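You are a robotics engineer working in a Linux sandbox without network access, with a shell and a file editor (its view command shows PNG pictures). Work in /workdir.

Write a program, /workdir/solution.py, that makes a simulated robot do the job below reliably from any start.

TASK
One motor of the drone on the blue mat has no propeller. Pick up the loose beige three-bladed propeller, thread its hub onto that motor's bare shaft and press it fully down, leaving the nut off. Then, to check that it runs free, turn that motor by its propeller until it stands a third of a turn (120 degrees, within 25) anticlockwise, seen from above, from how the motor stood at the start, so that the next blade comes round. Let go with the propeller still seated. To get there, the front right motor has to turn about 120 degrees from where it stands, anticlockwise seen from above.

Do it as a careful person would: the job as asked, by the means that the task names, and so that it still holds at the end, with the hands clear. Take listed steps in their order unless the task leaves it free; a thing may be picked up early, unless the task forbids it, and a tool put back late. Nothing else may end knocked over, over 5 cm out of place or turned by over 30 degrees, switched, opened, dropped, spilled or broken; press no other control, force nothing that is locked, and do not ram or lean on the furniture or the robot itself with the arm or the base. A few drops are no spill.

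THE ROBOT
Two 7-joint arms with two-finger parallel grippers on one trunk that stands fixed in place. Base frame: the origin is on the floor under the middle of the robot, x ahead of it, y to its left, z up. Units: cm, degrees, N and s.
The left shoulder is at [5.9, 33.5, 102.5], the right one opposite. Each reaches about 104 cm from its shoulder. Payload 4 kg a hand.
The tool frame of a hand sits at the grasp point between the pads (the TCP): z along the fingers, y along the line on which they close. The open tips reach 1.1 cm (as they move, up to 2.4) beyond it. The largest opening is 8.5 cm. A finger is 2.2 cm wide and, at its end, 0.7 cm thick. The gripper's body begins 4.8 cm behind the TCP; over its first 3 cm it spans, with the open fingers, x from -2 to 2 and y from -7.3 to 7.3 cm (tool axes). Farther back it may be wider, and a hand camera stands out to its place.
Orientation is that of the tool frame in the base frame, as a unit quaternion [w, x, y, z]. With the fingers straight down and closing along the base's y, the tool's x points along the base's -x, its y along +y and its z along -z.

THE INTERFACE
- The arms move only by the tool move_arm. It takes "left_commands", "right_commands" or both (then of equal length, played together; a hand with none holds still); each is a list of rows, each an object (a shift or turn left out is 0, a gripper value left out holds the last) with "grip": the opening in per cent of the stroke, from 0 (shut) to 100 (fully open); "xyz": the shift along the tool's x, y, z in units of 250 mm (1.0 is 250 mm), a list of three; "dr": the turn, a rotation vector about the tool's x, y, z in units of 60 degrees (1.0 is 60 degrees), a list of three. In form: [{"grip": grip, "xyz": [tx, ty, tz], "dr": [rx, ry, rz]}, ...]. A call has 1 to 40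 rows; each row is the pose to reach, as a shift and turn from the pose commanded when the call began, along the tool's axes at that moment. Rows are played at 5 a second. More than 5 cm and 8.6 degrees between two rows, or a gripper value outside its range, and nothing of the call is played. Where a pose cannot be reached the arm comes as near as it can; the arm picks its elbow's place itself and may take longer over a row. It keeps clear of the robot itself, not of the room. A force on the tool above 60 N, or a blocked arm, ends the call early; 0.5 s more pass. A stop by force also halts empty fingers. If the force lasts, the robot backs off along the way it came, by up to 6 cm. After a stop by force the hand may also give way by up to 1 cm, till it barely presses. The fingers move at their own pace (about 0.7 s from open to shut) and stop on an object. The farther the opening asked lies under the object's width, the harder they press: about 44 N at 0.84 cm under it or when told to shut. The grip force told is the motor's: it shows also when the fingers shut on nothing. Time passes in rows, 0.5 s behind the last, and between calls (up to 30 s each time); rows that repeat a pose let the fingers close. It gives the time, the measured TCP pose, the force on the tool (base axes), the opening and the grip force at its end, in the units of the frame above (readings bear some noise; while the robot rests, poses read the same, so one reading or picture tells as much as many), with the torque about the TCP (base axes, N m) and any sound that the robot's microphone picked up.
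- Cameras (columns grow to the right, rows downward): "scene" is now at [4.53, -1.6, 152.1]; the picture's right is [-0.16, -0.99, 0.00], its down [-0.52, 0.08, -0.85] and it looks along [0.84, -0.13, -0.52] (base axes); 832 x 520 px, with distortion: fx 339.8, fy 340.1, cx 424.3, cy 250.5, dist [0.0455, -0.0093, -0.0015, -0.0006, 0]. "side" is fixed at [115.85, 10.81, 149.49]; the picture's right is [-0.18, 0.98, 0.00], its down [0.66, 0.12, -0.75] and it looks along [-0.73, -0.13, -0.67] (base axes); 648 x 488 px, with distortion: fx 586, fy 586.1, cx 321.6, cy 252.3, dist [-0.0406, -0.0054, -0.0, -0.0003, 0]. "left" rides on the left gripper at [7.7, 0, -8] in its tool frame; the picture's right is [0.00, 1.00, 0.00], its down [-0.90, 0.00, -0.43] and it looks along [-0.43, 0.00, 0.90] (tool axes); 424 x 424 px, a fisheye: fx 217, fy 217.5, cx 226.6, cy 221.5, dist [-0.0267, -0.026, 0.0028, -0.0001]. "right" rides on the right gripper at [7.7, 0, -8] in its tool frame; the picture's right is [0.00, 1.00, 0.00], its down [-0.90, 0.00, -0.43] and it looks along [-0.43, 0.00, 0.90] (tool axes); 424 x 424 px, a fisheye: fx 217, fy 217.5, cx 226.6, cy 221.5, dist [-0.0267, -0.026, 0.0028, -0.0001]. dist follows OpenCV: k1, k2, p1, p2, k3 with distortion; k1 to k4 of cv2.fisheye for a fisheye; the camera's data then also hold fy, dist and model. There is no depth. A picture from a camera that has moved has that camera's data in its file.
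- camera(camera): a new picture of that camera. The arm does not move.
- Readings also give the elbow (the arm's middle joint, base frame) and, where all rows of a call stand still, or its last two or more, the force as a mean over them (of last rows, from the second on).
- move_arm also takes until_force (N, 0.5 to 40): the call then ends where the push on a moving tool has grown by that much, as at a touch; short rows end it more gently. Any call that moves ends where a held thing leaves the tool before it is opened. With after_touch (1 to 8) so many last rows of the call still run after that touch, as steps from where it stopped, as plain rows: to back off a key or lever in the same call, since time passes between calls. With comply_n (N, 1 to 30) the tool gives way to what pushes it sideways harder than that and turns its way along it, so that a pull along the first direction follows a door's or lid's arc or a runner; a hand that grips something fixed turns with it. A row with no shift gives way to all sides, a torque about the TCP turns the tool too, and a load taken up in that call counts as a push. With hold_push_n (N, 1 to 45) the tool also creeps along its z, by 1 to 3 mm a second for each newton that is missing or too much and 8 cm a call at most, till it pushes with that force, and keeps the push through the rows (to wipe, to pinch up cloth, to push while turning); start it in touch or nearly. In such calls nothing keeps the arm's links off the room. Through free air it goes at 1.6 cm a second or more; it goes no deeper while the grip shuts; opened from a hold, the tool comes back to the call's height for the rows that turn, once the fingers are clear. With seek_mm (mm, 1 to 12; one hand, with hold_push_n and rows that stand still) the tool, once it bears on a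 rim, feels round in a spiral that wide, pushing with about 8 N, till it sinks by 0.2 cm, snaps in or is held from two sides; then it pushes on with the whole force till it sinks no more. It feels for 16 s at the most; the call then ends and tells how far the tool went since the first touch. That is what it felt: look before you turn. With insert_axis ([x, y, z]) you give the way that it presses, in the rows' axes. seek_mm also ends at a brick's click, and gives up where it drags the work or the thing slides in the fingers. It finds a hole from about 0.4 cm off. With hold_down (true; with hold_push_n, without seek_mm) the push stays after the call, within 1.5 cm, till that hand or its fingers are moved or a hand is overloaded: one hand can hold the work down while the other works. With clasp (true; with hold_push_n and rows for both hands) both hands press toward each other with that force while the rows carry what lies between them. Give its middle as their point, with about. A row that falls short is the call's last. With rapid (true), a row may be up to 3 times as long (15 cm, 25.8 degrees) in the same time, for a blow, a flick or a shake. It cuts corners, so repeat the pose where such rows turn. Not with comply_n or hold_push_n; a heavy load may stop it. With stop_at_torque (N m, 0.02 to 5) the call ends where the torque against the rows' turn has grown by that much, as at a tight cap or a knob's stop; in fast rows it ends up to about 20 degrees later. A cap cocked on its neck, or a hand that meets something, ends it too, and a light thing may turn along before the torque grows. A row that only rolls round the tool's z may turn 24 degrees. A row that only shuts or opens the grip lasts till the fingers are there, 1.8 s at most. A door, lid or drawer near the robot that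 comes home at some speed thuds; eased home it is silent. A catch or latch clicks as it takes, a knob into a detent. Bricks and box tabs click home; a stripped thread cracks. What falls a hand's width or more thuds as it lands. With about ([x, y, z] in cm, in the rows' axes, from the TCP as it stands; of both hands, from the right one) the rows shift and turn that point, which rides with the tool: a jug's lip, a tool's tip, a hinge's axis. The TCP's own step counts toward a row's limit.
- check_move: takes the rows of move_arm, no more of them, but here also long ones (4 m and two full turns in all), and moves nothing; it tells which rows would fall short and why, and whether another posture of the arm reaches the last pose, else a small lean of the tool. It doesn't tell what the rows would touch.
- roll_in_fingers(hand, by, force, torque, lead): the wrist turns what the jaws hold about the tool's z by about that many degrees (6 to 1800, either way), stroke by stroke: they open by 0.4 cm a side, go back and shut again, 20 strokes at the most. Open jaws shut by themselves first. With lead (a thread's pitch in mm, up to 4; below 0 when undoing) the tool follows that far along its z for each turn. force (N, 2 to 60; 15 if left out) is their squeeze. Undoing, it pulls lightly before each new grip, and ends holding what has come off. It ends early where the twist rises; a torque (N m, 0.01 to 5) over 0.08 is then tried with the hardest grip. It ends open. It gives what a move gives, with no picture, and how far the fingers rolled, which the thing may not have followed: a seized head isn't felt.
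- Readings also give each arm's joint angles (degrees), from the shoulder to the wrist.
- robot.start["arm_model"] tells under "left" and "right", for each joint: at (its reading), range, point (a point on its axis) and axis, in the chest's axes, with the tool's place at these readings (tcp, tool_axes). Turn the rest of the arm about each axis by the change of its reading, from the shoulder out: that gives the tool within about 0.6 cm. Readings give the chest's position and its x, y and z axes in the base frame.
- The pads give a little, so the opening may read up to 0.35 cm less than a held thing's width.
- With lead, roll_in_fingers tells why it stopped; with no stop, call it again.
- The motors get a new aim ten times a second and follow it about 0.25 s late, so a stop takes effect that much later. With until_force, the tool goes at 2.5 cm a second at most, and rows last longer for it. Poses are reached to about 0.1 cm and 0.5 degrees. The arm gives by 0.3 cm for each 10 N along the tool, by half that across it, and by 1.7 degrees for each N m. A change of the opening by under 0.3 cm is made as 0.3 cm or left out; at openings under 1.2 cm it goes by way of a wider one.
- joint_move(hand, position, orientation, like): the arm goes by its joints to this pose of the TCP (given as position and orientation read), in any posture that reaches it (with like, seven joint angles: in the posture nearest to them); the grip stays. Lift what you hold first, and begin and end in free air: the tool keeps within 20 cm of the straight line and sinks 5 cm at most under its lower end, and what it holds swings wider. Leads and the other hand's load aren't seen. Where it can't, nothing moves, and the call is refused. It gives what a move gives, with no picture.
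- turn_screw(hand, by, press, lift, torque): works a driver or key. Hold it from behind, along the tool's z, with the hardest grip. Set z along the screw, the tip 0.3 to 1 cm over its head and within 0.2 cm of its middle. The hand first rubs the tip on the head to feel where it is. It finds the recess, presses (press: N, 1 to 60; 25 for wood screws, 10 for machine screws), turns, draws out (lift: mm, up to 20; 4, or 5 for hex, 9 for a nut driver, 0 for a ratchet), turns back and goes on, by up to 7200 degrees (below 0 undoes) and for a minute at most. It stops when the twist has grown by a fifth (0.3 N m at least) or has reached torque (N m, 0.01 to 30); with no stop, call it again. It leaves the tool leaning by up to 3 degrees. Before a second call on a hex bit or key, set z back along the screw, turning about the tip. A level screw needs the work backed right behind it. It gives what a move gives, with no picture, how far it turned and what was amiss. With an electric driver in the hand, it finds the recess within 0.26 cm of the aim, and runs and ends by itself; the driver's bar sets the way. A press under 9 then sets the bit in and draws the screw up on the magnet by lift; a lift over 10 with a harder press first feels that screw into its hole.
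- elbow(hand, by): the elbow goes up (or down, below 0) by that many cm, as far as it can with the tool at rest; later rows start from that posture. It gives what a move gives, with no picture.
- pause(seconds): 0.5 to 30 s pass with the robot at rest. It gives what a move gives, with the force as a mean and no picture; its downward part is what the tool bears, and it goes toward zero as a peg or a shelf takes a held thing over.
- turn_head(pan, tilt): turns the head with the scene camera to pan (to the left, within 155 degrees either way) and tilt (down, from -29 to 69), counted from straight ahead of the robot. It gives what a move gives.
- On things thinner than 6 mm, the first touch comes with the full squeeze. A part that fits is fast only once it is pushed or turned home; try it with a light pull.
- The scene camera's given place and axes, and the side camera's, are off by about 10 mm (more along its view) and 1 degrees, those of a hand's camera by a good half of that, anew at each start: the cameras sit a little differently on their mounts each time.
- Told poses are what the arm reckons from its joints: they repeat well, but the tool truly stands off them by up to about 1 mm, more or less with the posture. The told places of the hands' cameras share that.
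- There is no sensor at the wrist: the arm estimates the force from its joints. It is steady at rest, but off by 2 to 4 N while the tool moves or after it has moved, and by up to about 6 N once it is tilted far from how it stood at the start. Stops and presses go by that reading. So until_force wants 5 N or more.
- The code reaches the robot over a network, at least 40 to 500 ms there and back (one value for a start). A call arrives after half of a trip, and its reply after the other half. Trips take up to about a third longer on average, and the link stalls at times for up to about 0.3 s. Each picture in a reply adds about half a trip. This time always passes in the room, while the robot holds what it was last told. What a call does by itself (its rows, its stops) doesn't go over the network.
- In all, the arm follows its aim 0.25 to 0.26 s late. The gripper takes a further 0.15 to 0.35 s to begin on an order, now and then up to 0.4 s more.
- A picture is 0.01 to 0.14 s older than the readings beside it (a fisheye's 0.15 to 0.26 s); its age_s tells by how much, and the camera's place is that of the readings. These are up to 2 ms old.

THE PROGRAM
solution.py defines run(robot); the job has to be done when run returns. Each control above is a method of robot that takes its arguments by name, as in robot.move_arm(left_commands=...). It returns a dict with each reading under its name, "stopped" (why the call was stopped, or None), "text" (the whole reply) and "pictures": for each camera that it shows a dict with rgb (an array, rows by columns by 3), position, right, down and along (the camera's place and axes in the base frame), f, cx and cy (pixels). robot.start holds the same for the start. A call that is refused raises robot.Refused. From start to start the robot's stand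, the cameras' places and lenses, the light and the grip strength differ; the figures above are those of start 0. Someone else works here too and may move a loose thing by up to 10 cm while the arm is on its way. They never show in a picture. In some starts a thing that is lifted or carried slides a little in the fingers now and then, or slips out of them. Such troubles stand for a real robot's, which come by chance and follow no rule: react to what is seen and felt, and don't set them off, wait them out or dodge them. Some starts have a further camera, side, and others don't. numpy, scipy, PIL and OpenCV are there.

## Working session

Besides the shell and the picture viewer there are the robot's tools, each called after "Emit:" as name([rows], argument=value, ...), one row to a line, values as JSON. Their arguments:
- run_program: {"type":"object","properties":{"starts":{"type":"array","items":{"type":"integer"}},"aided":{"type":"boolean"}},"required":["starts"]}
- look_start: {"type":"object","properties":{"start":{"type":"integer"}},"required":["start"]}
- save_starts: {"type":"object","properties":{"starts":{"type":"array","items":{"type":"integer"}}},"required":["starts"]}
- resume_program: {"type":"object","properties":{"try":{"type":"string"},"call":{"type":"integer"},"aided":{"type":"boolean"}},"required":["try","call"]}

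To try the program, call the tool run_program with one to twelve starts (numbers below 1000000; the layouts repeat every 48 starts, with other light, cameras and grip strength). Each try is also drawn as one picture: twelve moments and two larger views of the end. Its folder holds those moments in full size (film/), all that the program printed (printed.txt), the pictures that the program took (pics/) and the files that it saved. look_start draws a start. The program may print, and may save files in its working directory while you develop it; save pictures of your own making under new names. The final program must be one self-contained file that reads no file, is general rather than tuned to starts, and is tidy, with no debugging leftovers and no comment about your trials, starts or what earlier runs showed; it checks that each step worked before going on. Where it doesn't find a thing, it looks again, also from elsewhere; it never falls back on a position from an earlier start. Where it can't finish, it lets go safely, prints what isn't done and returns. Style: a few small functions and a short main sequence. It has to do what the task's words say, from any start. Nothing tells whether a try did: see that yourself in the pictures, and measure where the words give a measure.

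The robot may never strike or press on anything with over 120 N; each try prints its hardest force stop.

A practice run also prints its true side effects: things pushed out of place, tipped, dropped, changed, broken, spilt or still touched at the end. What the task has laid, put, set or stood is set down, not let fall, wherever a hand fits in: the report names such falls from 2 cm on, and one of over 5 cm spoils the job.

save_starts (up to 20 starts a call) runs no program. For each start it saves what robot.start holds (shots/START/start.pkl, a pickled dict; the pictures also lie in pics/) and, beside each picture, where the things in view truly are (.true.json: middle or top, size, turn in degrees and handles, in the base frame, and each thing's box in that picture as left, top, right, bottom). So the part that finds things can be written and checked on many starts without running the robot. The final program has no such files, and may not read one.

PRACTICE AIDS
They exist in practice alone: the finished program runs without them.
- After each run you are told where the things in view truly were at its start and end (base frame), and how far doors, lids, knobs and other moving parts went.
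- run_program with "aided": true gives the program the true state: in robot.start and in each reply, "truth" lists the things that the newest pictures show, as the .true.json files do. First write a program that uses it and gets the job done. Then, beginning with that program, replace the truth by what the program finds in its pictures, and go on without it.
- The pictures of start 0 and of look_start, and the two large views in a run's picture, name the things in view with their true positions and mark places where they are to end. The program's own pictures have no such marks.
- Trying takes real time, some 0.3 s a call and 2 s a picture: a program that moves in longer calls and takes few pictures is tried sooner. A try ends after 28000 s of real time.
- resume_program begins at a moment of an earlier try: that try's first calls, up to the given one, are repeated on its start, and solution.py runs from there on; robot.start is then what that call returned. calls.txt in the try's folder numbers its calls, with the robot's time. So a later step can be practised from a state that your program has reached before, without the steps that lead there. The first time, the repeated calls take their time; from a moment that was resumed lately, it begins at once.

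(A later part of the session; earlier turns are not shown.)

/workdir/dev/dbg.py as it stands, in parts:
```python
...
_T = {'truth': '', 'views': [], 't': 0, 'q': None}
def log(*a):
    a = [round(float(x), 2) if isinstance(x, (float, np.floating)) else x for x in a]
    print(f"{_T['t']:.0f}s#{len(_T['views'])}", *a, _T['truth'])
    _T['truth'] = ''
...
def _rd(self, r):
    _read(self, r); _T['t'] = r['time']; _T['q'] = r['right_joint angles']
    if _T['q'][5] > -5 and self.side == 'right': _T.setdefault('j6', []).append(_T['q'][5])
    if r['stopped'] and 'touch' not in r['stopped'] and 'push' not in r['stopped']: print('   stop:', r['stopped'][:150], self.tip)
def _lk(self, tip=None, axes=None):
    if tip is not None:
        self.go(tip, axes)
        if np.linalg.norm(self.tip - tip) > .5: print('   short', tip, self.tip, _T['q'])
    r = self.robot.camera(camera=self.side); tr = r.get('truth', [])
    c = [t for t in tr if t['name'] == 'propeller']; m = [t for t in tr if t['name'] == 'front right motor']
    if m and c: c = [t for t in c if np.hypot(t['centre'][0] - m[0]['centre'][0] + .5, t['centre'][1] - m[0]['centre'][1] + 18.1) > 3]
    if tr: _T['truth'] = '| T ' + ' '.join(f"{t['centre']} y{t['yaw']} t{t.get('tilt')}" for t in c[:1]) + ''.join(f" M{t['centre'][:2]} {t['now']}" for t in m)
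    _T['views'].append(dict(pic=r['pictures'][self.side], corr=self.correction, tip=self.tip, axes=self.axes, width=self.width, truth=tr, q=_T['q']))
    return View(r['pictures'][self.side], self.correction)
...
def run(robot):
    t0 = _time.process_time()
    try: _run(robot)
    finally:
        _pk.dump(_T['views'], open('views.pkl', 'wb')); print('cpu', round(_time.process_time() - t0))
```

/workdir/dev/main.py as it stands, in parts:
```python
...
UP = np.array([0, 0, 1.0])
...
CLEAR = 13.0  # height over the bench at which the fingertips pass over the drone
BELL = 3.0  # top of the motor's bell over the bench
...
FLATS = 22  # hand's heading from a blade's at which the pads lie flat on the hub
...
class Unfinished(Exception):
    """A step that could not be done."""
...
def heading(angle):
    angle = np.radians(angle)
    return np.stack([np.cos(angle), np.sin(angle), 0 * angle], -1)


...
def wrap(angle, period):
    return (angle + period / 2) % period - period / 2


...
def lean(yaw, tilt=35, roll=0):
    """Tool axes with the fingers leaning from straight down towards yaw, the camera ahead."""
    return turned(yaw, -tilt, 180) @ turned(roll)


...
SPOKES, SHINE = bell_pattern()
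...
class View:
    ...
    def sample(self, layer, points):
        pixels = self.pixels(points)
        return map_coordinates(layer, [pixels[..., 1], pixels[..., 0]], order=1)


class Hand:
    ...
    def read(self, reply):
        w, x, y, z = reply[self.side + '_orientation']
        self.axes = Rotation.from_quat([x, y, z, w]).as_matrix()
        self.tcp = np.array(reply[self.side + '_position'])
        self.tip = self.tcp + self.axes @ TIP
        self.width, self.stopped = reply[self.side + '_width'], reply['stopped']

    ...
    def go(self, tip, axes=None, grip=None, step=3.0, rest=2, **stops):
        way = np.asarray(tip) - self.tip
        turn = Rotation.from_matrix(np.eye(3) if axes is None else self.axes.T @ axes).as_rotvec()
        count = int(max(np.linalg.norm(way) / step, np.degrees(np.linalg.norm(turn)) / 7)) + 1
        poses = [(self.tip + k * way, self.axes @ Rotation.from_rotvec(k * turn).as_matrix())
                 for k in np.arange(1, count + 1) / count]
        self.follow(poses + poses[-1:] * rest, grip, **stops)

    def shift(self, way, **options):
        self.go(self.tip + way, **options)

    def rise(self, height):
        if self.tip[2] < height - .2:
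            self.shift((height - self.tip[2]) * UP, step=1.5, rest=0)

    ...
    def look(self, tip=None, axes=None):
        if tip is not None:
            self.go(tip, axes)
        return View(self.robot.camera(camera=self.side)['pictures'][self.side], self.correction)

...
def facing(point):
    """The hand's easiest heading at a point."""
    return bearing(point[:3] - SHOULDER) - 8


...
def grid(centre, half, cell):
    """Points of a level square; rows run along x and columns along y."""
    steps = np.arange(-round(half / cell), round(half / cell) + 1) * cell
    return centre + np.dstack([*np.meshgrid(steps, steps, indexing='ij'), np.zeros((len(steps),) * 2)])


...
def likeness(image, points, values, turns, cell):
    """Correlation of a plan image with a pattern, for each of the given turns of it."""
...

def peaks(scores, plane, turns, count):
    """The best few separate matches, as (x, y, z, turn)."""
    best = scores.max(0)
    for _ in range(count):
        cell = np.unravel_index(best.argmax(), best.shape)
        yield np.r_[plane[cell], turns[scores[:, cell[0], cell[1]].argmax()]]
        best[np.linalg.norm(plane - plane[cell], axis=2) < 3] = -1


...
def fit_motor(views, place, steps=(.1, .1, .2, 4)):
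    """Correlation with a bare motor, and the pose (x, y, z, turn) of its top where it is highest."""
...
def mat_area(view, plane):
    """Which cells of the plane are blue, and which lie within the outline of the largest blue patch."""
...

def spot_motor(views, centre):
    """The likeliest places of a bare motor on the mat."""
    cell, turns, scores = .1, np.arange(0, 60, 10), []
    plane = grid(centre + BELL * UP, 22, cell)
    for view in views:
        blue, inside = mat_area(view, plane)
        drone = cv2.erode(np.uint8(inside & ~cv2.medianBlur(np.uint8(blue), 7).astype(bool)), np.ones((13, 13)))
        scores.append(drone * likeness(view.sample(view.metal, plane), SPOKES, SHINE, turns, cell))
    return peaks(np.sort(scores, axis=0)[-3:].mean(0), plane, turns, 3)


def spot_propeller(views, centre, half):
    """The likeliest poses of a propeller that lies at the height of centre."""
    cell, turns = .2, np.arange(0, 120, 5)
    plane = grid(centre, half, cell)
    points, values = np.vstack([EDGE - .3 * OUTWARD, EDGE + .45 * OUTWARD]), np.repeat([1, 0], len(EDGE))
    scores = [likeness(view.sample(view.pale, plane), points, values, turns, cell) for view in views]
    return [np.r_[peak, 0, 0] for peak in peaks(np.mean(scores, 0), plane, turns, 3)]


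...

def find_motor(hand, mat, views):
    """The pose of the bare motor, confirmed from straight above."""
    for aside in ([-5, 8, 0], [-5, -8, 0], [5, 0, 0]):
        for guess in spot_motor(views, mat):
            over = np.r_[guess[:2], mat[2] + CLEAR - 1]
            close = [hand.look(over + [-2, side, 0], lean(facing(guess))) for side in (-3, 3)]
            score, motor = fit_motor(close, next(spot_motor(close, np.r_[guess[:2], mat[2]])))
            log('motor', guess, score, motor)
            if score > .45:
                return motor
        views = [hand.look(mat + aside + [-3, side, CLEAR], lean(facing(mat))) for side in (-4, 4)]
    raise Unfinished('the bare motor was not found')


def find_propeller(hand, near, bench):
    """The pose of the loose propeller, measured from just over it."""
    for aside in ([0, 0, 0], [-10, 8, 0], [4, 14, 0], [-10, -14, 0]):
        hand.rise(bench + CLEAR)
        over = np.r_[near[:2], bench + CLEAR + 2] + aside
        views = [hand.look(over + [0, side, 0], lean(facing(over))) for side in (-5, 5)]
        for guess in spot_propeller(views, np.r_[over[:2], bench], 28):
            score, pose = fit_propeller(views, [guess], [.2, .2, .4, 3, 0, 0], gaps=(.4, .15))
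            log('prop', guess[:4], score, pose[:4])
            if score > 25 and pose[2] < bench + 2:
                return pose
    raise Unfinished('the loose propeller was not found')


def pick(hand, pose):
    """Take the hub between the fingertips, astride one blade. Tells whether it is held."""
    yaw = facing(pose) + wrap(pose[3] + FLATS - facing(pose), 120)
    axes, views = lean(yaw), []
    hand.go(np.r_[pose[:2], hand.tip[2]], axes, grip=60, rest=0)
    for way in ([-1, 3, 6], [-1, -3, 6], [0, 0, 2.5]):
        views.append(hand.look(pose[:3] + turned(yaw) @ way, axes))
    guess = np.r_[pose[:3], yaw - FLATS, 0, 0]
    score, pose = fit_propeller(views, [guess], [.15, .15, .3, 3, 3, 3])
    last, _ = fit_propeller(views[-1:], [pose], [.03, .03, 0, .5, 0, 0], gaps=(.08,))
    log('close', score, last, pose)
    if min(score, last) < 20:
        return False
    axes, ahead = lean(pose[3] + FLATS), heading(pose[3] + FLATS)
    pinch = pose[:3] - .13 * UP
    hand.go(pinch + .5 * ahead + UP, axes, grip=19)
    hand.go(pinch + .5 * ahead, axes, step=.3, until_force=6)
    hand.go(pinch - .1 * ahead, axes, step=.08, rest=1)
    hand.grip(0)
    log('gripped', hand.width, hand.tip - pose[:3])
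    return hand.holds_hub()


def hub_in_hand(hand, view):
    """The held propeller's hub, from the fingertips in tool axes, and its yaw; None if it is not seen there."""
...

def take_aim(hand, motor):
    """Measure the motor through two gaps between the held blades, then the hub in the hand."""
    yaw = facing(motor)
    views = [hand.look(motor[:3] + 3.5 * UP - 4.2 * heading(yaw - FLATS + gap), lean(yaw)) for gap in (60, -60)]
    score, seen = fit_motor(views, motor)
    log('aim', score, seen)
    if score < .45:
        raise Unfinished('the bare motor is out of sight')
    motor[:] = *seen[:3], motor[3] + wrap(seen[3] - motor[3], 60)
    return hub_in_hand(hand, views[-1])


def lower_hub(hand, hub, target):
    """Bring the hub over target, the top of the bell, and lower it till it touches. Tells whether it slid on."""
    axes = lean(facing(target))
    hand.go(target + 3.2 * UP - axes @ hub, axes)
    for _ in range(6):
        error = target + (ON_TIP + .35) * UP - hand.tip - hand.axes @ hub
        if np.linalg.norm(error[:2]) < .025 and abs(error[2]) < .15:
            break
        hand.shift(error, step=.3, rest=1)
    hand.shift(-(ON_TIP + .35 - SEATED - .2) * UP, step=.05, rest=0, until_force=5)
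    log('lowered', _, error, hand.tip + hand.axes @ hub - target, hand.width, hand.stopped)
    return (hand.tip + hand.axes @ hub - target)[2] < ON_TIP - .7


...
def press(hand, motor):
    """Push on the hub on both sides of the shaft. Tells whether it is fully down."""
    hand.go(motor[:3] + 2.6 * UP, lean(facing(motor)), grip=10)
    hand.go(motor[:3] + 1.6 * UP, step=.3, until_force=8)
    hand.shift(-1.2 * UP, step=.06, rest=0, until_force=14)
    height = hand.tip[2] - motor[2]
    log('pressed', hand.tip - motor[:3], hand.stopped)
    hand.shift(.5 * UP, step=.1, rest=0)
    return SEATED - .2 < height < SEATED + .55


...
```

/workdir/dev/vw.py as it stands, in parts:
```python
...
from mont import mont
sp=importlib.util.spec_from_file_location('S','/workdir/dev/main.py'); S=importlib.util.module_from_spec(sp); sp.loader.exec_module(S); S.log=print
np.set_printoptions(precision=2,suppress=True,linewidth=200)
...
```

View /tmp/m.png

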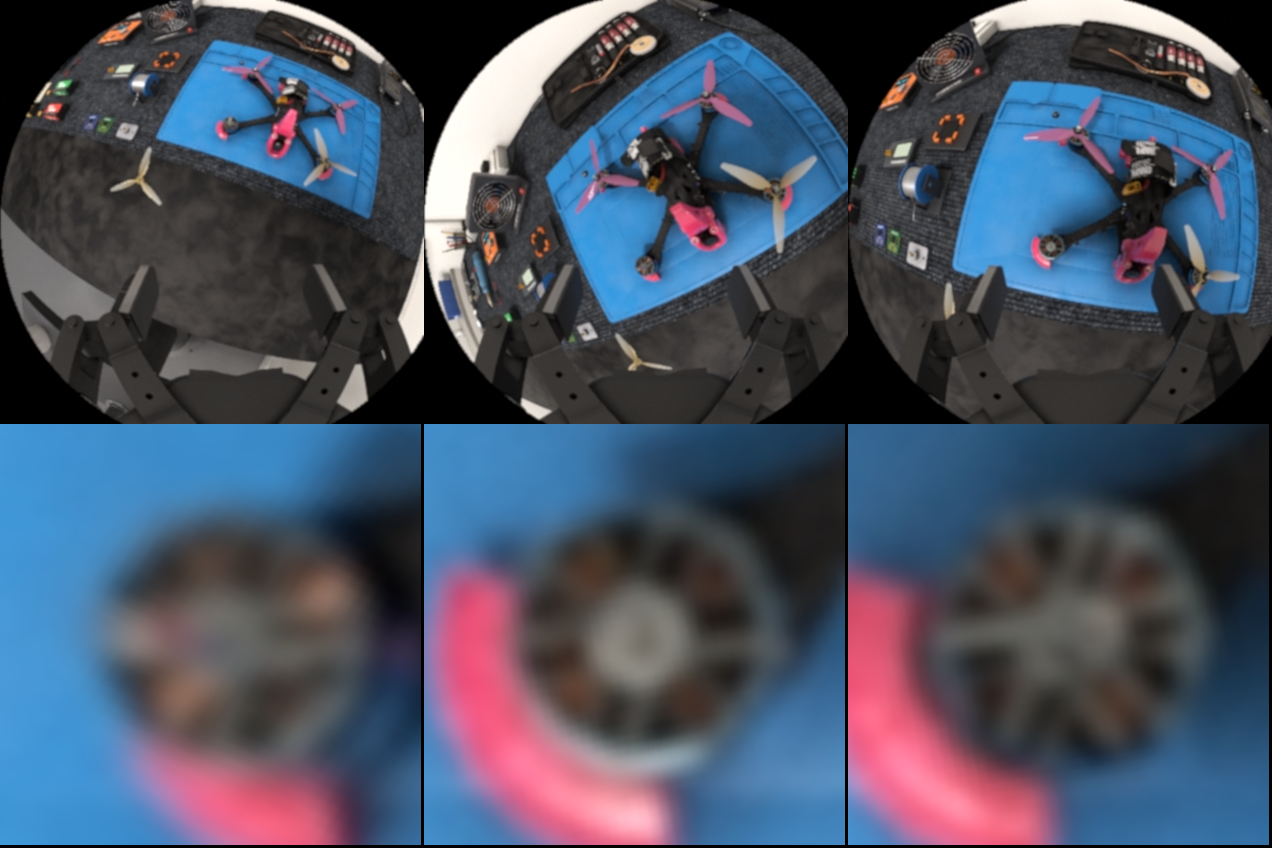

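```bash
cd /workdir; python3 - <<'E'
import re
s=open('dev/main.py').read()
old=s[s.index('def spot_motor'):s.index('def spot_propeller')]
new='''def spot_motor(views, centre):
    """The likeliest places of a bare motor: on the mat, itself not blue but with the mat showing round it."""
    cell, turns, scores = .1, np.arange(0, 60, 10), []
    plane = grid(centre + BELL * UP, 22, cell)
    for view in views:
        blue, inside = mat_area(view, plane)
        own, around = (cv2.blur(np.float32(blue), (size, size)) for size in (15, 81))
        scores.append((inside & (own < .2) & (around > .5)) * likeness(view.sample(view.metal, plane), SPOKES, SHINE, turns, cell))
    return peaks(np.sort(scores, axis=0)[-3:].mean(0), plane, turns, 2, .2)


'''
s=s.replace(old,new)
s=s.replace('''def peaks(scores, plane, turns, count):
    """The best few separate matches, as (x, y, z, turn)."""
    best = scores.max(0)
    for _ in range(count):
        cell = np.unravel_index(best.argmax(), best.shape)
        yield np.r_[plane[cell], turns[scores[:, cell[0], cell[1]].argmax()]]
        best[np.linalg.norm(plane - plane[cell], axis=2) < 3] = -1
''','''def peaks(scores, plane, turns, count, least):
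    """The best few separate matches, as (x, y, z, turn)."""
    best, found = scores.max(0), []
    while len(found) < count and best.max() > least:
        cell = np.unravel_index(best.argmax(), best.shape)
        found.append(np.r_[plane[cell], turns[scores[:, cell[0], cell[1]].argmax()]])
        log('peak', found[-1], best.max())
        best[np.linalg.norm(plane - plane[cell], axis=2) < 3] = -1
    return found
''')
s=s.replace("peaks(np.mean(scores, 0), plane, turns, 3)]","peaks(np.mean(scores, 0), plane, turns, 3, .4)]")
old=s[s.index('def find_motor'):s.index('def find_propeller')]
new='''def measure_motor(hand, guess):
    """Fit the bare motor in two close views, placed to see it between the blades of a held propeller."""
    yaw = facing(guess)
    views = [hand.look(guess[:3] + 3.5 * UP - 4.2 * heading(yaw - FLATS + gap), lean(yaw)) for gap in (60, -60)]
    score, motor = fit_motor(views, guess)
    log('motor', score, motor)
    return motor if score > .4 else None, views[-1]


def find_motor(hand, mat, views):
    """The pose of the bare motor, confirmed from close by."""
    for aside in ([-5, 8, 0], [-5, -8, 0], [5, 0, 0]):
        for guess in spot_motor(views, mat):
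            hand.go(np.r_[guess[:2], mat[2] + CLEAR], lean(facing(guess)), grip=15, rest=0)
            hand.go(guess[:3] + 4 * UP, step=1.5, rest=0)
            motor, _ = measure_motor(hand, guess)
            if motor is not None:
                return motor
            hand.rise(mat[2] + CLEAR)
        views = [hand.look(mat + aside + [-3, side, CLEAR], lean(facing(mat))) for side in (-4, 4)]
    raise Unfinished('the bare motor was not found')


'''
s=s.replace(old,new)
old=s[s.index('def take_aim'):s.index('def lower_hub')]
new='''def take_aim(hand, motor):
    """Bring the motor's pose up to date, and measure the hub in the hand."""
    seen, view = measure_motor(hand, motor)
    if seen is None:
        raise Unfinished('the bare motor is out of sight')
    motor[:] = *seen[:3], motor[3] + wrap(seen[3] - motor[3], 60)
    return hub_in_hand(hand, view)


'''
s=s.replace(old,new)
s=s.replace('''    hand.go(pinch + .5 * ahead, axes, step=.3, until_force=6)
    hand.go(pinch - .1 * ahead, axes, step=.08, rest=1)
''','''    hand.go(pinch + .5 * ahead - .7 * UP, axes, step=.08, rest=0, until_force=5)
    log('touch', hand.tip - pose[:3], hand.tip[2], hand.stopped)
    pinch[2] = hand.tip[2] + .25
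    hand.go(pinch + .5 * ahead, axes, rest=1)
    hand.go(pinch - .1 * ahead, axes, step=.08, rest=1)
''')
open('dev/main.py','w').write(s)
d=open('dev/dbg.py').read()
d=d.replace("""    if m and c: c = [t for t in c if np.hypot(t['centre'][0] - m[0]['centre'][0] + .5, t['centre'][1] - m[0]['centre'][1] + 18.1) > 3]
""","""    if m: _T.setdefault('m0', m[0]['centre'])
    if 'm0' in _T: c = [t for t in c if t['centre'][2] < 83.9 or (t['centre'][0] < _T['m0'][0] + 8 and t['centre'][1] > _T['m0'][1] - 10)]
""")
open('dev/dbg.py','w').write(d)
E
cat dev/main.py dev/dbg.py > solution.py
```

```text
(no output)
```

Emit:
run_program(starts=[5], aided=true)

```text
start 5: the program ran to its end; ended at 119 s after 70 calls; force stops 0; side effects: none; picture: runs/015_start5/film.png
truly, at the start (base frame, cm): front right motor middle [80.3, -8.0, 83.1], turned to -0.0 degrees (shut 0.0, open 360.0); propeller middle [67.3, 4.5, 80.4], turned -90.0 degrees; printed camera mount middle [74.5, 12.0, 81.2], turned -90.0 degrees; circuit board middle [75.0, 19.0, 80.6], turned -90.0 degrees; circuit board middle [75.0, 24.0, 80.6], turned -82.0 degrees
truly, at the end (base frame, cm): front right motor middle [80.3, -8.0, 83.1], turned to 121.8 degrees (shut 0.0, open 360.0); propeller middle [80.1, -6.6, 84.2], turned 18.0 degrees; front battery strap middle [89.1, -17.3, 86.5], turned to -0.0 degrees (shut -12.0, open 35.0); rear battery strap middle [91.7, -16.7, 86.5], turned to 0.0 degrees (shut -12.0, open 35.0); racing drone middle [86.8, -17.2, 85.3], turned 117.0 degrees; propeller nut middle [93.9, -8.3, 84.8], turned -90.0 degrees; propeller middle [94.7, -7.6, 84.2], turned -90.0 degrees; propeller nut middle [79.8, -26.0, 84.8], turned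 -90.0 degrees; rear right motor middle [93.9, -8.3, 83.1], turned to -0.0 degrees (shut 0.0, open 360.0); propeller middle [79.6, -27.4, 84.2], turned -90.0 degrees; front left motor middle [79.8, -26.0, 83.1], turned to -0.0 degrees (shut 0.0, open 360.0); silicone work mat middle [89.8, -17.5, 80.8], turned -90.0 degrees; solder reel middle [84.5, 12.0, 84.3], turned to -0.0 degrees (shut 0.0, open 360.0); printed camera mount middle [74.5, 12.0, 81.2], turned -90.0 degrees; propeller nut middle [93.4, -26.4, 84.8], turned -90.0 degrees; solder dispenser middle [83.6, 12.0, 82.9], turned -90.0 degrees
truly, parts that move: front right motor turns from 0 (shut) to 360 (open) degrees: -0 at the start, -0.9 to 121.8 on the way, 121.8 at the end; front left motor turns from 0 (shut) to 360 (open) degrees: -0 at the start, -0 to -0 on the way, -0 at the end; solder reel turns from 0 (shut) to 360 (open) degrees: -0 at the start, -0 to -0 on the way, -0 at the end; front battery strap turns from -12 (shut) to 35 (open) degrees: -0 at the start, -0 to -0 on the way, -0 at the end; rear battery strap turns from -12 (shut) to 35 (open) degrees: 0 at the start, 0 to 0 on the way, 0 at the end; rear right motor turns from 0 (shut) to 360 (open) degrees: -0 at the start, -0 to -0 on the way, -0 at the end; rear left motor turns from 0 (shut) to 360 (open) degrees: -0 at the start, -0 to -0 on the way, -0 at the end; inner screw box lid turns from 0 (shut) to 150 (open) degrees: -0 at the start, -0 to -0 on the way, -0 at the end
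11s#2 mat [ 90.14 -17.69  80.75] [ 89.98 -18.34  80.75] | T [67.3, 4.5, 80.4] y-90.0 t2 M[80.3, -8.0] -0.0
29s#8 calib [ 0.06 -0.29 -0.02] [-0.02  0.18  0.03] 0.16 1539 80.39 | T [67.3, 4.5, 80.4] y-90.0 t2 M[80.3, -8.0] -0.0
29s#8 peak [80.14 -8.09 83.39 40.  ] 0.31 
29s#8 peak [ 91.34 -24.99  83.39  50.  ] 0.24 
38s#10 motor 0.57 [80.19 -8.04 83.46 39.44] | T [67.3, 4.5, 80.4] y-90.0 t2 M[80.3, -8.0] -0.0
45s#12 peak [65.79  4.56 80.39  5.  ] 0.81 | T [67.3, 4.5, 80.4] y-90.0 t2 M[80.3, -8.0] -0.0
45s#12 prop [65.79  4.56 80.39  5.  ] 48.18 [65.95  4.67 80.4   2.67] 
52s#15 close 46.87 52.6 [65.9   4.65 80.55  2.92 -0.89  0.31] | T [67.3, 4.5, 80.4] y-90.0 t2 M[80.3, -8.0] -0.0
59s#15 touch [ 0.45  0.3  -0.55] 80.0 None 
64s#15 gripped 1.25 [-0.16 -0.1  -0.36] 
70s#17 motor 0.6 [80.2  -8.06 83.42 39.67] | T [80.0, -4.6, 87.2] y-102.0 t2 M[80.3, -8.0] -0.0
70s#17 in hand 1.25 53.66 [-0.22 -0.06  0.12] -20.32 
82s#17 lowered 2 [-0.    0.02 -0.04] [-0.04  0.01  0.94] 1.25 None 
87s#18 on motor 41.28 [0.01 0.   0.73] 109.31 | T [81.6, -8.5, 84.3] y-104.0 t0 M[80.3, -8.0] 0.1
96s#18 pressed [ 0.06 -0.04  1.03] None 
101s#19 on motor 38.81 [-0.02  0.    0.73] 109.59 | T [81.5, -8.5, 84.2] y-103.0 t0 M[80.3, -8.0] 0.4
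101s#19 to go 120.6 
114s#19 pushed 109.59 120.6 None 
117s#20 on motor 42.23 [-0.04  0.02  0.73] 110.91 | T [80.1, -6.6, 84.2] y18.0 t0 M[80.3, -8.0] 121.8
117s#20 to go -0.72 
Done: the propeller is seated and the motor is turned.
cpu 5
```

View /workdir/runs/015_start5/film.png

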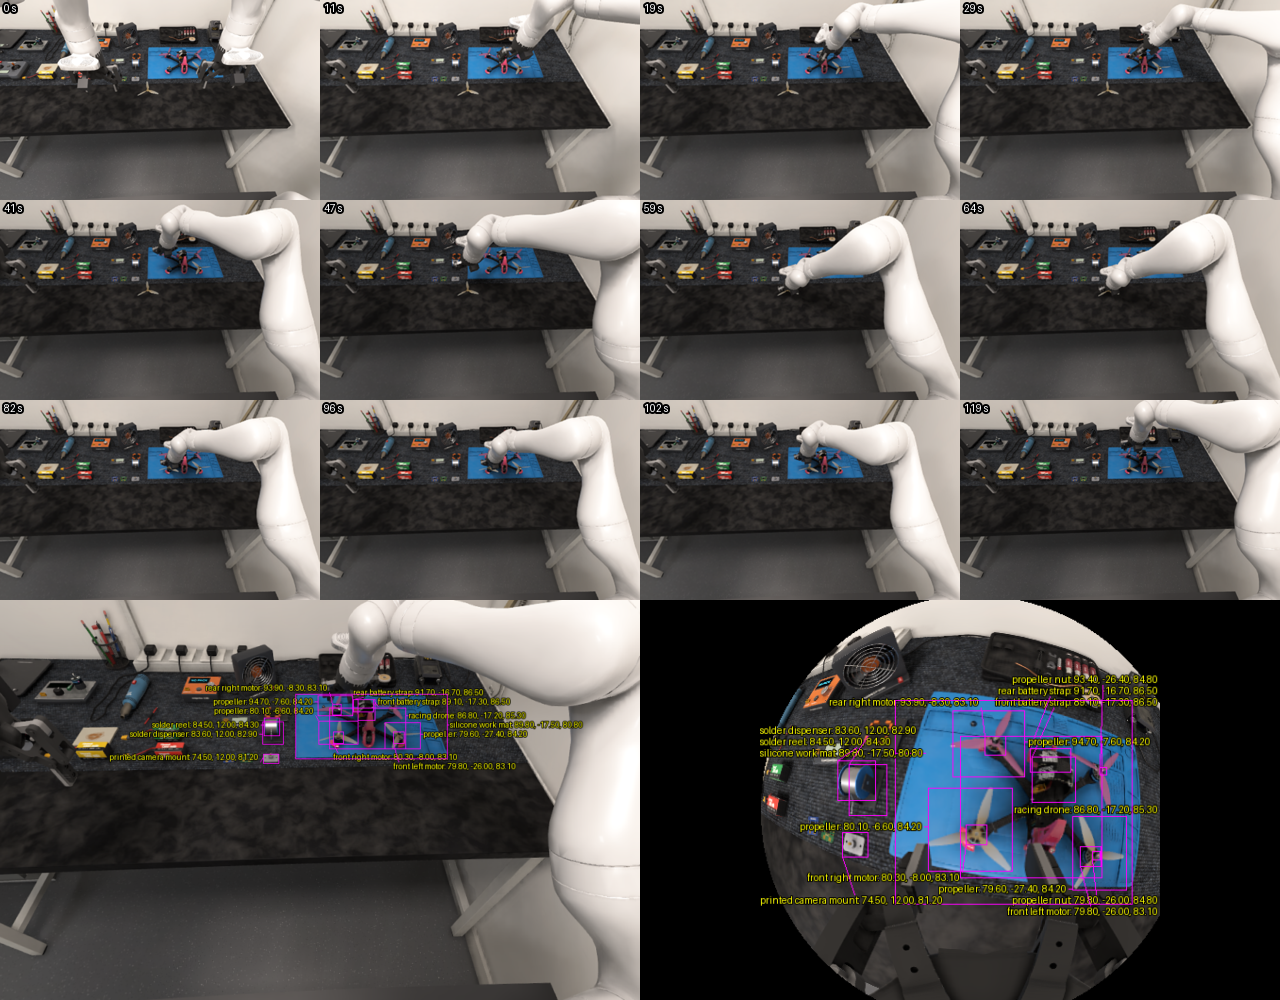

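```bash
cd /workdir; cut -c1-220 runs/015_start5/calls.txt | sed -n 30,70p; grep -h -i "touch\|stop" runs/008_start0/printed.txt runs/009_start0/printed.txt runs/010_start0/printed.txt| head -8 | cut -c1-300
```

```text
30 46.8 s move_arm
31 48.6 s move_arm
32 48.8 s camera
33 50.5 s move_arm
34 50.6 s camera
35 52.2 s move_arm
36 52.3 s camera
37 53.7 s move_arm
38 58.8 s move_arm
39 59.8 s move_arm
40 62.5 s move_arm
41 64.1 s move_arm
42 65.7 s move_arm
43 68.2 s move_arm
44 68.3 s camera
45 70.0 s move_arm
46 70.2 s camera
47 72.0 s move_arm
48 73.2 s move_arm
49 74.3 s move_arm
50 81.7 s move_arm
51 83.4 s move_arm
52 84.2 s move_arm
53 85.7 s move_arm
54 87.1 s move_arm
55 87.2 s camera
56 89.3 s move_arm
57 91.1 s move_arm
58 96.0 s move_arm
59 97.8 s move_arm
60 98.8 s move_arm
61 100.6 s move_arm
62 100.7 s camera
63 102.5 s move_arm
64 104.4 s move_arm
65 113.1 s move_arm
66 114.1 s move_arm
67 115.3 s move_arm
68 116.6 s move_arm
69 116.7 s camera
70 118.8 s move_arm
[0, 0.1] [0.01 0.09 2.24] [-0.    0.14  2.23] [0.1 0.6 1.1] 1.31 stopped in row 9 (right hand): the force on the tool changed by as much as was asked; the commanded pose now lies on the row's line, as far along as the tool got
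[0.1, 0] [ 0.13 -0.1   2.3 ] [ 0.1  -0.04  2.25] [ 0.6 -0.9  1.7] 1.31 stopped in row 8 (right hand): the force on the tool changed by as much as was asked; the commanded pose now lies on the row's line, as far along as the tool got
[-0.1, 0] [-0.1  -0.01  2.34] [-0.11  0.01  2.23] [-0.9 -0.4  0.7] 1.31 stopped in row 12 (right hand): the force on the tool changed by as much as was asked; the commanded pose now lies on the row's line, as far along as the tool got
[0, 0.17] [0.01 0.17 2.24] [0.   0.18 2.24] [-0.6 -0.8 -0.1] 1.31 stopped in row 10 (right hand): the force on the tool changed by as much as was asked; the commanded pose now lies on the row's line, as far along as the tool got
[-0.17, 0] [-0.12 -0.01  2.31] [-0.19  0.04  2.23] [ 0.  -0.9  2.1] 1.31 stopped in row 9 (right hand): the force on the tool changed by as much as was asked; the commanded pose now lies on the row's line, as far along as the tool got
[0, -0.17] [-0.03 -0.15  2.37] [-0.06 -0.18  2.22] [0.6 0.6 2.3] 1.23 stopped in row 10 (right hand): the force on the tool changed by as much as was asked; the commanded pose now lies on the row's line, as far along as the tool got
[0.17, 0] [0.19 0.03 2.27] [0.1  0.08 2.24] [-0.2 -1.3  0.4] 1.23 stopped in row 11 (right hand): the force on the tool changed by as much as was asked; the commanded pose now lies on the row's line, as far along as the tool got
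[0, 0.25] [-0.03  0.27  2.26] [0.   0.25 2.24] [ 0.4 -0.1  2.7] 1.23 stopped in row 10 (right hand): the force on the tool changed by as much as was asked; the commanded pose now lies on the row's line, as far along as the tool got
```

```bash
cd /workdir; python3 - <<'E'
s=open('dev/main.py').read()
s=s.replace("pinch + .5 * ahead - .7 * UP, axes, step=.08","pinch + .5 * ahead - 1.1 * UP, axes, step=.08")
s=s.replace("hand.shift(-1.2 * UP, step=.06, rest=0, until_force=14)","hand.shift(-1.8 * UP, step=.06, rest=0, until_force=14)")
open('dev/main.py','w').write(s)
d=open('dev/dbg.py').read()
d=d.replace("""    print(f"{_T['t']:.0f}s#{len(_T['views'])}", *a, _T['truth'])""","""    a = [x[:60] if isinstance(x, str) else x for x in a]
    print(f"{_T['t']:.0f}s#{len(_T['views'])}", *a, _T['truth'], file=open('log.txt', 'a'))""")
d=d.replace("""if r['stopped'] and 'touch' not in r['stopped'] and 'push' not in r['stopped']: print('   stop:', r['stopped'][:150], self.tip)""",
"""_T['F'] = np.array(r['right_force'])
    if r['stopped'] and 'as much as was asked' not in r['stopped']: log('STOP', r['stopped'][20:80], r['stopped'][80:140], self.tip)
    elif r['stopped']: self.stopped = f"touch F{_T['F']}"
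    snd = [l for l in r['text'].split('\\n') if 'sound' in l or 'hear' in l]
    if snd: log('SOUND', *snd)""")
d=d.replace("print('   short', tip, self.tip, _T['q'])","log('SHORT', tip, self.tip, np.array(_T['q']))")
d=d.replace("; print('cpu', round(_time.process_time() - t0))","; log('cpu', round(_time.process_time() - t0), 'j6', max(_T.get('j6', [0])), min(_T.get('j6', [0])))")
open('dev/dbg.py','w').write(d)
E
cat dev/main.py dev/dbg.py > solution.py
```

```text
(no output)
```

Emit:
run_program(starts=[6,7,8,9,10,11], aided=true)

```text
start 6: the program ran to its end; ended at 139 s after 87 calls; force stops 0; side effects: none; picture: runs/016_start6/film.png
truly, at the start (base frame, cm): front right motor middle [80.3, -3.0, 83.1], turned to -0.0 degrees (shut 0.0, open 360.0); propeller middle [67.3, 9.5, 80.4], turned -90.0 degrees; printed camera mount middle [74.5, 17.0, 81.2], turned -90.0 degrees
truly, at the end (base frame, cm): front right motor middle [80.2, -3.0, 83.1], turned to 117.7 degrees (shut 0.0, open 360.0); propeller middle [80.0, -1.6, 84.2], turned 17.0 degrees; front battery strap middle [89.1, -12.3, 86.5], turned to -0.1 degrees (shut -12.0, open 35.0); rear battery strap middle [91.6, -11.7, 86.5], turned to 0.0 degrees (shut -12.0, open 35.0); racing drone middle [86.8, -12.2, 85.3], turned 117.0 degrees; propeller nut middle [93.8, -3.3, 84.8], turned -90.0 degrees; propeller middle [94.7, -2.6, 84.2], turned -90.0 degrees; propeller nut middle [79.8, -21.1, 84.8], turned -90.0 degrees; propeller middle [79.6, -22.5, 84.2], turned -90.0 degrees; rear right motor middle [93.8, -3.3, 83.1], turned to -0.0 degrees (shut 0.0, open 360.0); front left motor middle [79.8, -21.1, 83.1], turned to -0.0 degrees (shut 0.0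, open 360.0); silicone work mat middle [89.8, -12.5, 80.8], turned -90.0 degrees; solder reel middle [84.5, 17.0, 84.3], turned to -0.0 degrees (shut 0.0, open 360.0); propeller nut middle [93.4, -21.4, 84.8], turned -90.0 degrees; printed camera mount middle [74.5, 17.0, 81.2], turned -90.0 degrees; propeller middle [92.6, -20.5, 84.2], turned -90.0 degrees
truly, parts that move: front right motor turns from 0 (shut) to 360 (open) degrees: -0 at the start, -0.2 to 117.7 on the way, 117.7 at the end; front left motor turns from 0 (shut) to 360 (open) degrees: -0 at the start, -0 to -0 on the way, -0 at the end; front battery strap turns from -12 (shut) to 35 (open) degrees: -0 at the start, -0.1 to -0 on the way, -0.1 at the end; solder reel turns from 0 (shut) to 360 (open) degrees: -0 at the start, -0 to -0 on the way, -0 at the end; rear battery strap turns from -12 (shut) to 35 (open) degrees: 0 at the start, 0 to 0 on the way, 0 at the end; rear right motor turns from 0 (shut) to 360 (open) degrees: -0 at the start, -0 to -0 on the way, -0 at the end; rear left motor turns from 0 (shut) to 360 (open) degrees: -0 at the start, -0 to -0 on the way, -0 at the end; inner screw box lid turns from 0 (shut) to 150 (open) degrees: -0 at the start, -0 to -0 on the way, -0 at the end
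Done: the propeller is seated and the motor is turned.

start 7: the program ran to its end; ended at 120 s after 74 calls; force stops 0; side effects: none; picture: runs/016_start7/film.png
truly, at the start (base frame, cm): front right motor middle [75.3, -3.0, 83.1], turned to -0.0 degrees (shut 0.0, open 360.0); propeller middle [62.3, 9.5, 80.4], turned -90.0 degrees; printed camera mount middle [69.5, 17.0, 81.2], turned -90.0 degrees; circuit board middle [70.0, 24.0, 80.6], turned -90.0 degrees; propeller nut middle [74.8, -21.1, 84.8], turned -90.0 degrees
truly, at the end (base frame, cm): front right motor middle [75.3, -3.0, 83.1], turned to 123.0 degrees (shut 0.0, open 360.0); propeller middle [75.1, -1.7, 84.2], turned 18.0 degrees; front battery strap middle [84.1, -12.3, 86.5], turned to -0.0 degrees (shut -12.0, open 35.0); rear battery strap middle [86.7, -11.7, 86.5], turned to 0.0 degrees (shut -12.0, open 35.0); racing drone middle [81.8, -12.2, 85.3], turned 117.0 degrees; propeller middle [89.7, -2.6, 84.2], turned -90.0 degrees; propeller nut middle [74.8, -21.1, 84.8], turned -90.0 degrees; propeller middle [74.6, -22.5, 84.2], turned -90.0 degrees; rear right motor middle [88.9, -3.3, 83.1], turned to -0.0 degrees (shut 0.0, open 360.0); front left motor middle [74.8, -21.1, 83.1], turned to -0.0 degrees (shut 0.0, open 360.0); silicone work mat middle [84.8, -12.5, 80.8], turned -90.0 degrees; solder reel middle [79.5, 17.0, 84.3], turned to -0.0 degrees (shut 0.0, open 360.0); propeller nut middle [88.4, -21.4, 84.8], turned -90.0 degrees; printed camera mount middle [69.5, 17.0, 81.2], turned -90.0 degrees; propeller middle [87.7, -20.6, 84.2], turned -90.0 degrees; solder dispenser middle [78.6, 17.0, 82.9], turned -90.0 degrees
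truly, parts that move: front right motor turns from 0 (shut) to 360 (open) degrees: -0 at the start, -3 to 123 on the way, 123 at the end; front left motor turns from 0 (shut) to 360 (open) degrees: -0 at the start, -0 to -0 on the way, -0 at the end; front battery strap turns from -12 (shut) to 35 (open) degrees: -0 at the start, -0 to -0 on the way, -0 at the end; rear battery strap turns from -12 (shut) to 35 (open) degrees: 0 at the start, 0 to 0 on the way, 0 at the end; solder reel turns from 0 (shut) to 360 (open) degrees: -0 at the start, -0 to -0 on the way, -0 at the end; rear right motor turns from 0 (shut) to 360 (open) degrees: -0 at the start, -0 to -0 on the way, -0 at the end; rear left motor turns from 0 (shut) to 360 (open) degrees: -0 at the start, -0 to -0 on the way, -0 at the end; inner screw box lid turns from 0 (shut) to 150 (open) degrees: -0 at the start, -0 to -0 on the way, -0 at the end
Done: the propeller is seated and the motor is turned.

start 8: the program ran to its end; ended at 211 s after 104 calls; force stops 0; side effects: none; picture: runs/016_start8/film.png
truly, at the start (base frame, cm): front right motor middle [75.3, -13.0, 83.1], turned to -0.0 degrees (shut 0.0, open 360.0); propeller middle [62.3, -0.5, 80.4], turned -90.0 degrees; printed camera mount middle [69.5, 7.0, 81.2], turned -90.0 degrees; circuit board middle [70.0, 14.0, 80.6], turned -90.0 degrees; circuit board middle [70.0, 19.0, 80.6], turned -82.0 degrees; solder reel middle [79.5, 7.0, 84.3], turned to -0.0 degrees (shut 0.0, open 360.0); propeller middle [74.6, -32.4, 84.2], turned -90.0 degrees
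truly, at the end (base frame, cm): front right motor middle [75.2, -13.0, 83.1], turned to 121.5 degrees (shut 0.0, open 360.0); propeller middle [75.0, -11.6, 84.2], turned 18.0 degrees; front battery strap middle [84.1, -22.2, 86.5], turned to -0.1 degrees (shut -12.0, open 35.0); rear battery strap middle [86.6, -21.6, 86.5], turned to 0.0 degrees (shut -12.0, open 35.0); racing drone middle [81.8, -22.2, 85.3], turned 117.0 degrees; propeller nut middle [88.8, -13.3, 84.8], turned -90.0 degrees; propeller middle [89.7, -12.6, 84.2], turned -90.0 degrees; propeller nut middle [74.8, -31.0, 84.8], turned -90.0 degrees; rear right motor middle [88.8, -13.3, 83.1], turned to 0.0 degrees (shut 0.0, open 360.0); propeller middle [74.6, -32.4, 84.2], turned -90.0 degrees; front left motor middle [74.8, -31.0, 83.1], turned to -0.0 degrees (shut 0.0, open 360.0); silicone work mat middle [84.8, -22.5, 80.8], turned -90.0 degrees; solder reel middle [79.5, 7.0, 84.3], turned to -0.0 degrees (shut 0.0, open 360.0); printed camera mount middle [69.5, 7.0, 81.2], turned -90.0 degrees; propeller nut middle [88.4, -31.4, 84.8], turned -90.0 degrees; solder dispenser middle [78.6, 7.0, 82.9], turned -90.0 degrees
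truly, parts that move: front right motor turns from 0 (shut) to 360 (open) degrees: -0 at the start, -4.9 to 121.5 on the way, 121.5 at the end; solder reel turns from 0 (shut) to 360 (open) degrees: -0 at the start, -0 to -0 on the way, -0 at the end; front left motor turns from 0 (shut) to 360 (open) degrees: -0 at the start, -0 to -0 on the way, -0 at the end; front battery strap turns from -12 (shut) to 35 (open) degrees: -0 at the start, -0.1 to -0 on the way, -0.1 at the end; rear battery strap turns from -12 (shut) to 35 (open) degrees: 0 at the start, 0 to 0 on the way, 0 at the end; rear right motor turns from 0 (shut) to 360 (open) degrees: -0 at the start, -0 to -0 on the way, 0 at the end; rear left motor turns from 0 (shut) to 360 (open) degrees: -0 at the start, -0 to -0 on the way, -0 at the end; inner screw box lid turns from 0 (shut) to 150 (open) degrees: -0 at the start, -0 to -0 on the way, -0 at the end
Done: the propeller is seated and the motor is turned.

start 9: the program ran to its end; ended at 106 s after 65 calls; force stops 0; side effects: none; picture: runs/016_start9/film.png
truly, at the start (base frame, cm): front right motor middle [75.3, -8.0, 83.1], turned to -0.0 degrees (shut 0.0, open 360.0); propeller middle [62.3, 4.5, 80.4], turned -90.0 degrees; printed camera mount middle [69.5, 12.0, 81.2], turned -90.0 degrees; circuit board middle [70.0, 19.0, 80.6], turned -90.0 degrees; circuit board middle [70.0, 24.0, 80.6], turned -82.0 degrees
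truly, at the end (base frame, cm): front right motor middle [72.2, -8.3, 83.2], turned to -15.5 degrees (shut 0.0, open 360.0); propeller middle [73.4, -9.0, 84.3], turned -112.0 degrees; front battery strap middle [82.0, -16.6, 86.5], turned to -0.0 degrees (shut -12.0, open 35.0); rear battery strap middle [84.5, -15.7, 86.5], turned to -0.0 degrees (shut -12.0, open 35.0); racing drone middle [79.7, -16.7, 85.3], turned 123.0 degrees; propeller middle [86.6, -6.3, 84.2], turned -84.0 degrees; rear right motor middle [85.8, -7.2, 83.1], turned to -0.0 degrees (shut 0.0, open 360.0); propeller nut middle [73.7, -26.3, 84.9], turned -84.0 degrees; propeller middle [73.7, -27.7, 84.3], turned -84.0 degrees; front left motor middle [73.7, -26.3, 83.1], turned to -0.0 degrees (shut 0.0, open 360.0); silicone work mat middle [84.8, -17.5, 80.8], turned -90.0 degrees; solder reel middle [79.5, 12.0, 84.3], turned to -0.0 degrees (shut 0.0, open 360.0); propeller nut middle [87.2, -25.2, 84.9], turned -84.0 degrees; propeller middle [86.4, -24.4, 84.2], turned -84.0 degrees; rear left motor middle [87.2, -25.2, 83.1], turned to -0.0 degrees (shut 0.0, open 360.0); printed camera mount middle [69.5, 12.0, 81.2], turned -90.0 degrees
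truly, parts that move: front right motor turns from 0 (shut) to 360 (open) degrees: -0 at the start, -15.5 to -0 on the way, -15.5 at the end; front left motor turns from 0 (shut) to 360 (open) degrees: -0 at the start, -0 to -0 on the way, -0 at the end; front battery strap turns from -12 (shut) to 35 (open) degrees: -0 at the start, -0.1 to -0 on the way, -0 at the end; rear battery strap turns from -12 (shut) to 35 (open) degrees: 0 at the start, 0 to 0.1 on the way, -0 at the end; solder reel turns from 0 (shut) to 360 (open) degrees: -0 at the start, -0 to -0 on the way, -0 at the end; rear right motor turns from 0 (shut) to 360 (open) degrees: -0 at the start, -0 to -0 on the way, -0 at the end; rear left motor turns from 0 (shut) to 360 (open) degrees: -0 at the start, -0 to -0 on the way, -0 at the end; inner screw box lid turns from 0 (shut) to 150 (open) degrees: -0 at the start, -0 to -0 on the way, -0 at the end
Not done: the propeller is not seated

start 10: the program ran to its end; ended at 162 s after 99 calls; force stops 0; side effects: none; picture: runs/016_start10/film.png
truly, at the start (base frame, cm): front right motor middle [80.3, -8.0, 83.1], turned to -0.0 degrees (shut 0.0, open 360.0)
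truly, at the end (base frame, cm): front right motor middle [80.3, -8.0, 83.1], turned to 119.9 degrees (shut 0.0, open 360.0); propeller middle [80.2, -6.6, 84.2], turned 11.0 degrees; front battery strap middle [89.1, -17.3, 86.5], turned to -0.1 degrees (shut -12.0, open 35.0); rear battery strap middle [91.7, -16.7, 86.5], turned to 0.0 degrees (shut -12.0, open 35.0); racing drone middle [86.8, -17.2, 85.3], turned 117.0 degrees; propeller middle [94.7, -7.6, 84.2], turned -90.0 degrees; propeller nut middle [79.8, -26.1, 84.8], turned -90.0 degrees; propeller middle [79.6, -27.5, 84.2], turned -90.0 degrees; rear right motor middle [93.9, -8.3, 83.1], turned to -0.0 degrees (shut 0.0, open 360.0); front left motor middle [79.8, -26.1, 83.1], turned to -0.0 degrees (shut 0.0, open 360.0); silicone work mat middle [89.8, -17.5, 80.8], turned -90.0 degrees; solder reel middle [84.5, 12.0, 84.3], turned to -0.0 degrees (shut 0.0, open 360.0); printed camera mount middle [74.5, 12.0, 81.2], turned -90.0 degrees; solder dispenser middle [83.6, 12.0, 82.9], turned -90.0 degrees; propeller middle [92.7, -25.6, 84.2], turned -90.0 degrees; rear left motor middle [93.4, -26.4, 83.1], turned to -0.0 degrees (shut 0.0, open 360.0)
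truly, parts that move: front right motor turns from 0 (shut) to 360 (open) degrees: -0 at the start, -0 to 119.9 on the way, 119.9 at the end; front left motor turns from 0 (shut) to 360 (open) degrees: -0 at the start, -0 to -0 on the way, -0 at the end; solder reel turns from 0 (shut) to 360 (open) degrees: -0 at the start, -0 to -0 on the way, -0 at the end; front battery strap turns from -12 (shut) to 35 (open) degrees: -0 at the start, -0.1 to -0 on the way, -0.1 at the end; rear battery strap turns from -12 (shut) to 35 (open) degrees: 0 at the start, 0 to 0 on the way, 0 at the end; rear right motor turns from 0 (shut) to 360 (open) degrees: -0 at the start, -0 to -0 on the way, -0 at the end; rear left motor turns from 0 (shut) to 360 (open) degrees: -0 at the start, -0 to -0 on the way, -0 at the end; inner screw box lid turns from 0 (shut) to 150 (open) degrees: -0 at the start, -0 to -0 on the way, -0 at the end
Done: the propeller is seated and the motor is turned.

start 11: the program ran to its end; ended at 125 s after 74 calls; force stops 0; side effects: none; picture: runs/016_start11/film.png
truly, at the start (base frame, cm): front right motor middle [80.3, -3.0, 83.1], turned to -0.0 degrees (shut 0.0, open 360.0)
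truly, at the end (base frame, cm): front right motor middle [80.2, -3.0, 83.1], turned to 120.7 degrees (shut 0.0, open 360.0); propeller middle [80.0, -1.7, 84.2], turned 20.0 degrees; front battery strap middle [89.1, -12.3, 86.5], turned to -0.1 degrees (shut -12.0, open 35.0); rear battery strap middle [91.6, -11.7, 86.5], turned to 0.0 degrees (shut -12.0, open 35.0); racing drone middle [86.8, -12.2, 85.3], turned 117.0 degrees; propeller nut middle [93.8, -3.3, 84.8], turned -90.0 degrees; propeller middle [94.7, -2.6, 84.2], turned -90.0 degrees; propeller nut middle [79.8, -21.1, 84.8], turned -90.0 degrees; propeller middle [79.6, -22.5, 84.2], turned -90.0 degrees; rear right motor middle [93.8, -3.3, 83.1], turned to -0.0 degrees (shut 0.0, open 360.0); front left motor middle [79.8, -21.1, 83.1], turned to 0.0 degrees (shut 0.0, open 360.0); silicone work mat middle [89.8, -12.5, 80.8], turned -90.0 degrees; solder reel middle [84.5, 17.0, 84.3], turned to -0.0 degrees (shut 0.0, open 360.0); propeller nut middle [93.4, -21.4, 84.8], turned -90.0 degrees; printed camera mount middle [74.5, 17.0, 81.2], turned -90.0 degrees; propeller middle [92.7, -20.5, 84.2], turned -90.0 degrees
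truly, parts that move: front right motor turns from 0 (shut) to 360 (open) degrees: -0 at the start, -0 to 120.7 on the way, 120.7 at the end; front left motor turns from 0 (shut) to 360 (open) degrees: -0 at the start, -0 to -0 on the way, 0 at the end; front battery strap turns from -12 (shut) to 35 (open) degrees: -0 at the start, -0.1 to -0 on the way, -0.1 at the end; solder reel turns from 0 (shut) to 360 (open) degrees: -0 at the start, -0 to -0 on the way, -0 at the end; rear battery strap turns from -12 (shut) to 35 (open) degrees: 0 at the start, 0 to 0 on the way, 0 at the end; rear right motor turns from 0 (shut) to 360 (open) degrees: -0 at the start, -0 to -0 on the way, -0 at the end; rear left motor turns from 0 (shut) to 360 (open) degrees: -0 at the start, -0 to -0 on the way, -0 at the end; inner screw box lid turns from 0 (shut) to 150 (open) degrees: -0 at the start, -0 to -0 on the way, -0 at the end
Done: the propeller is seated and the motor is turned.
```

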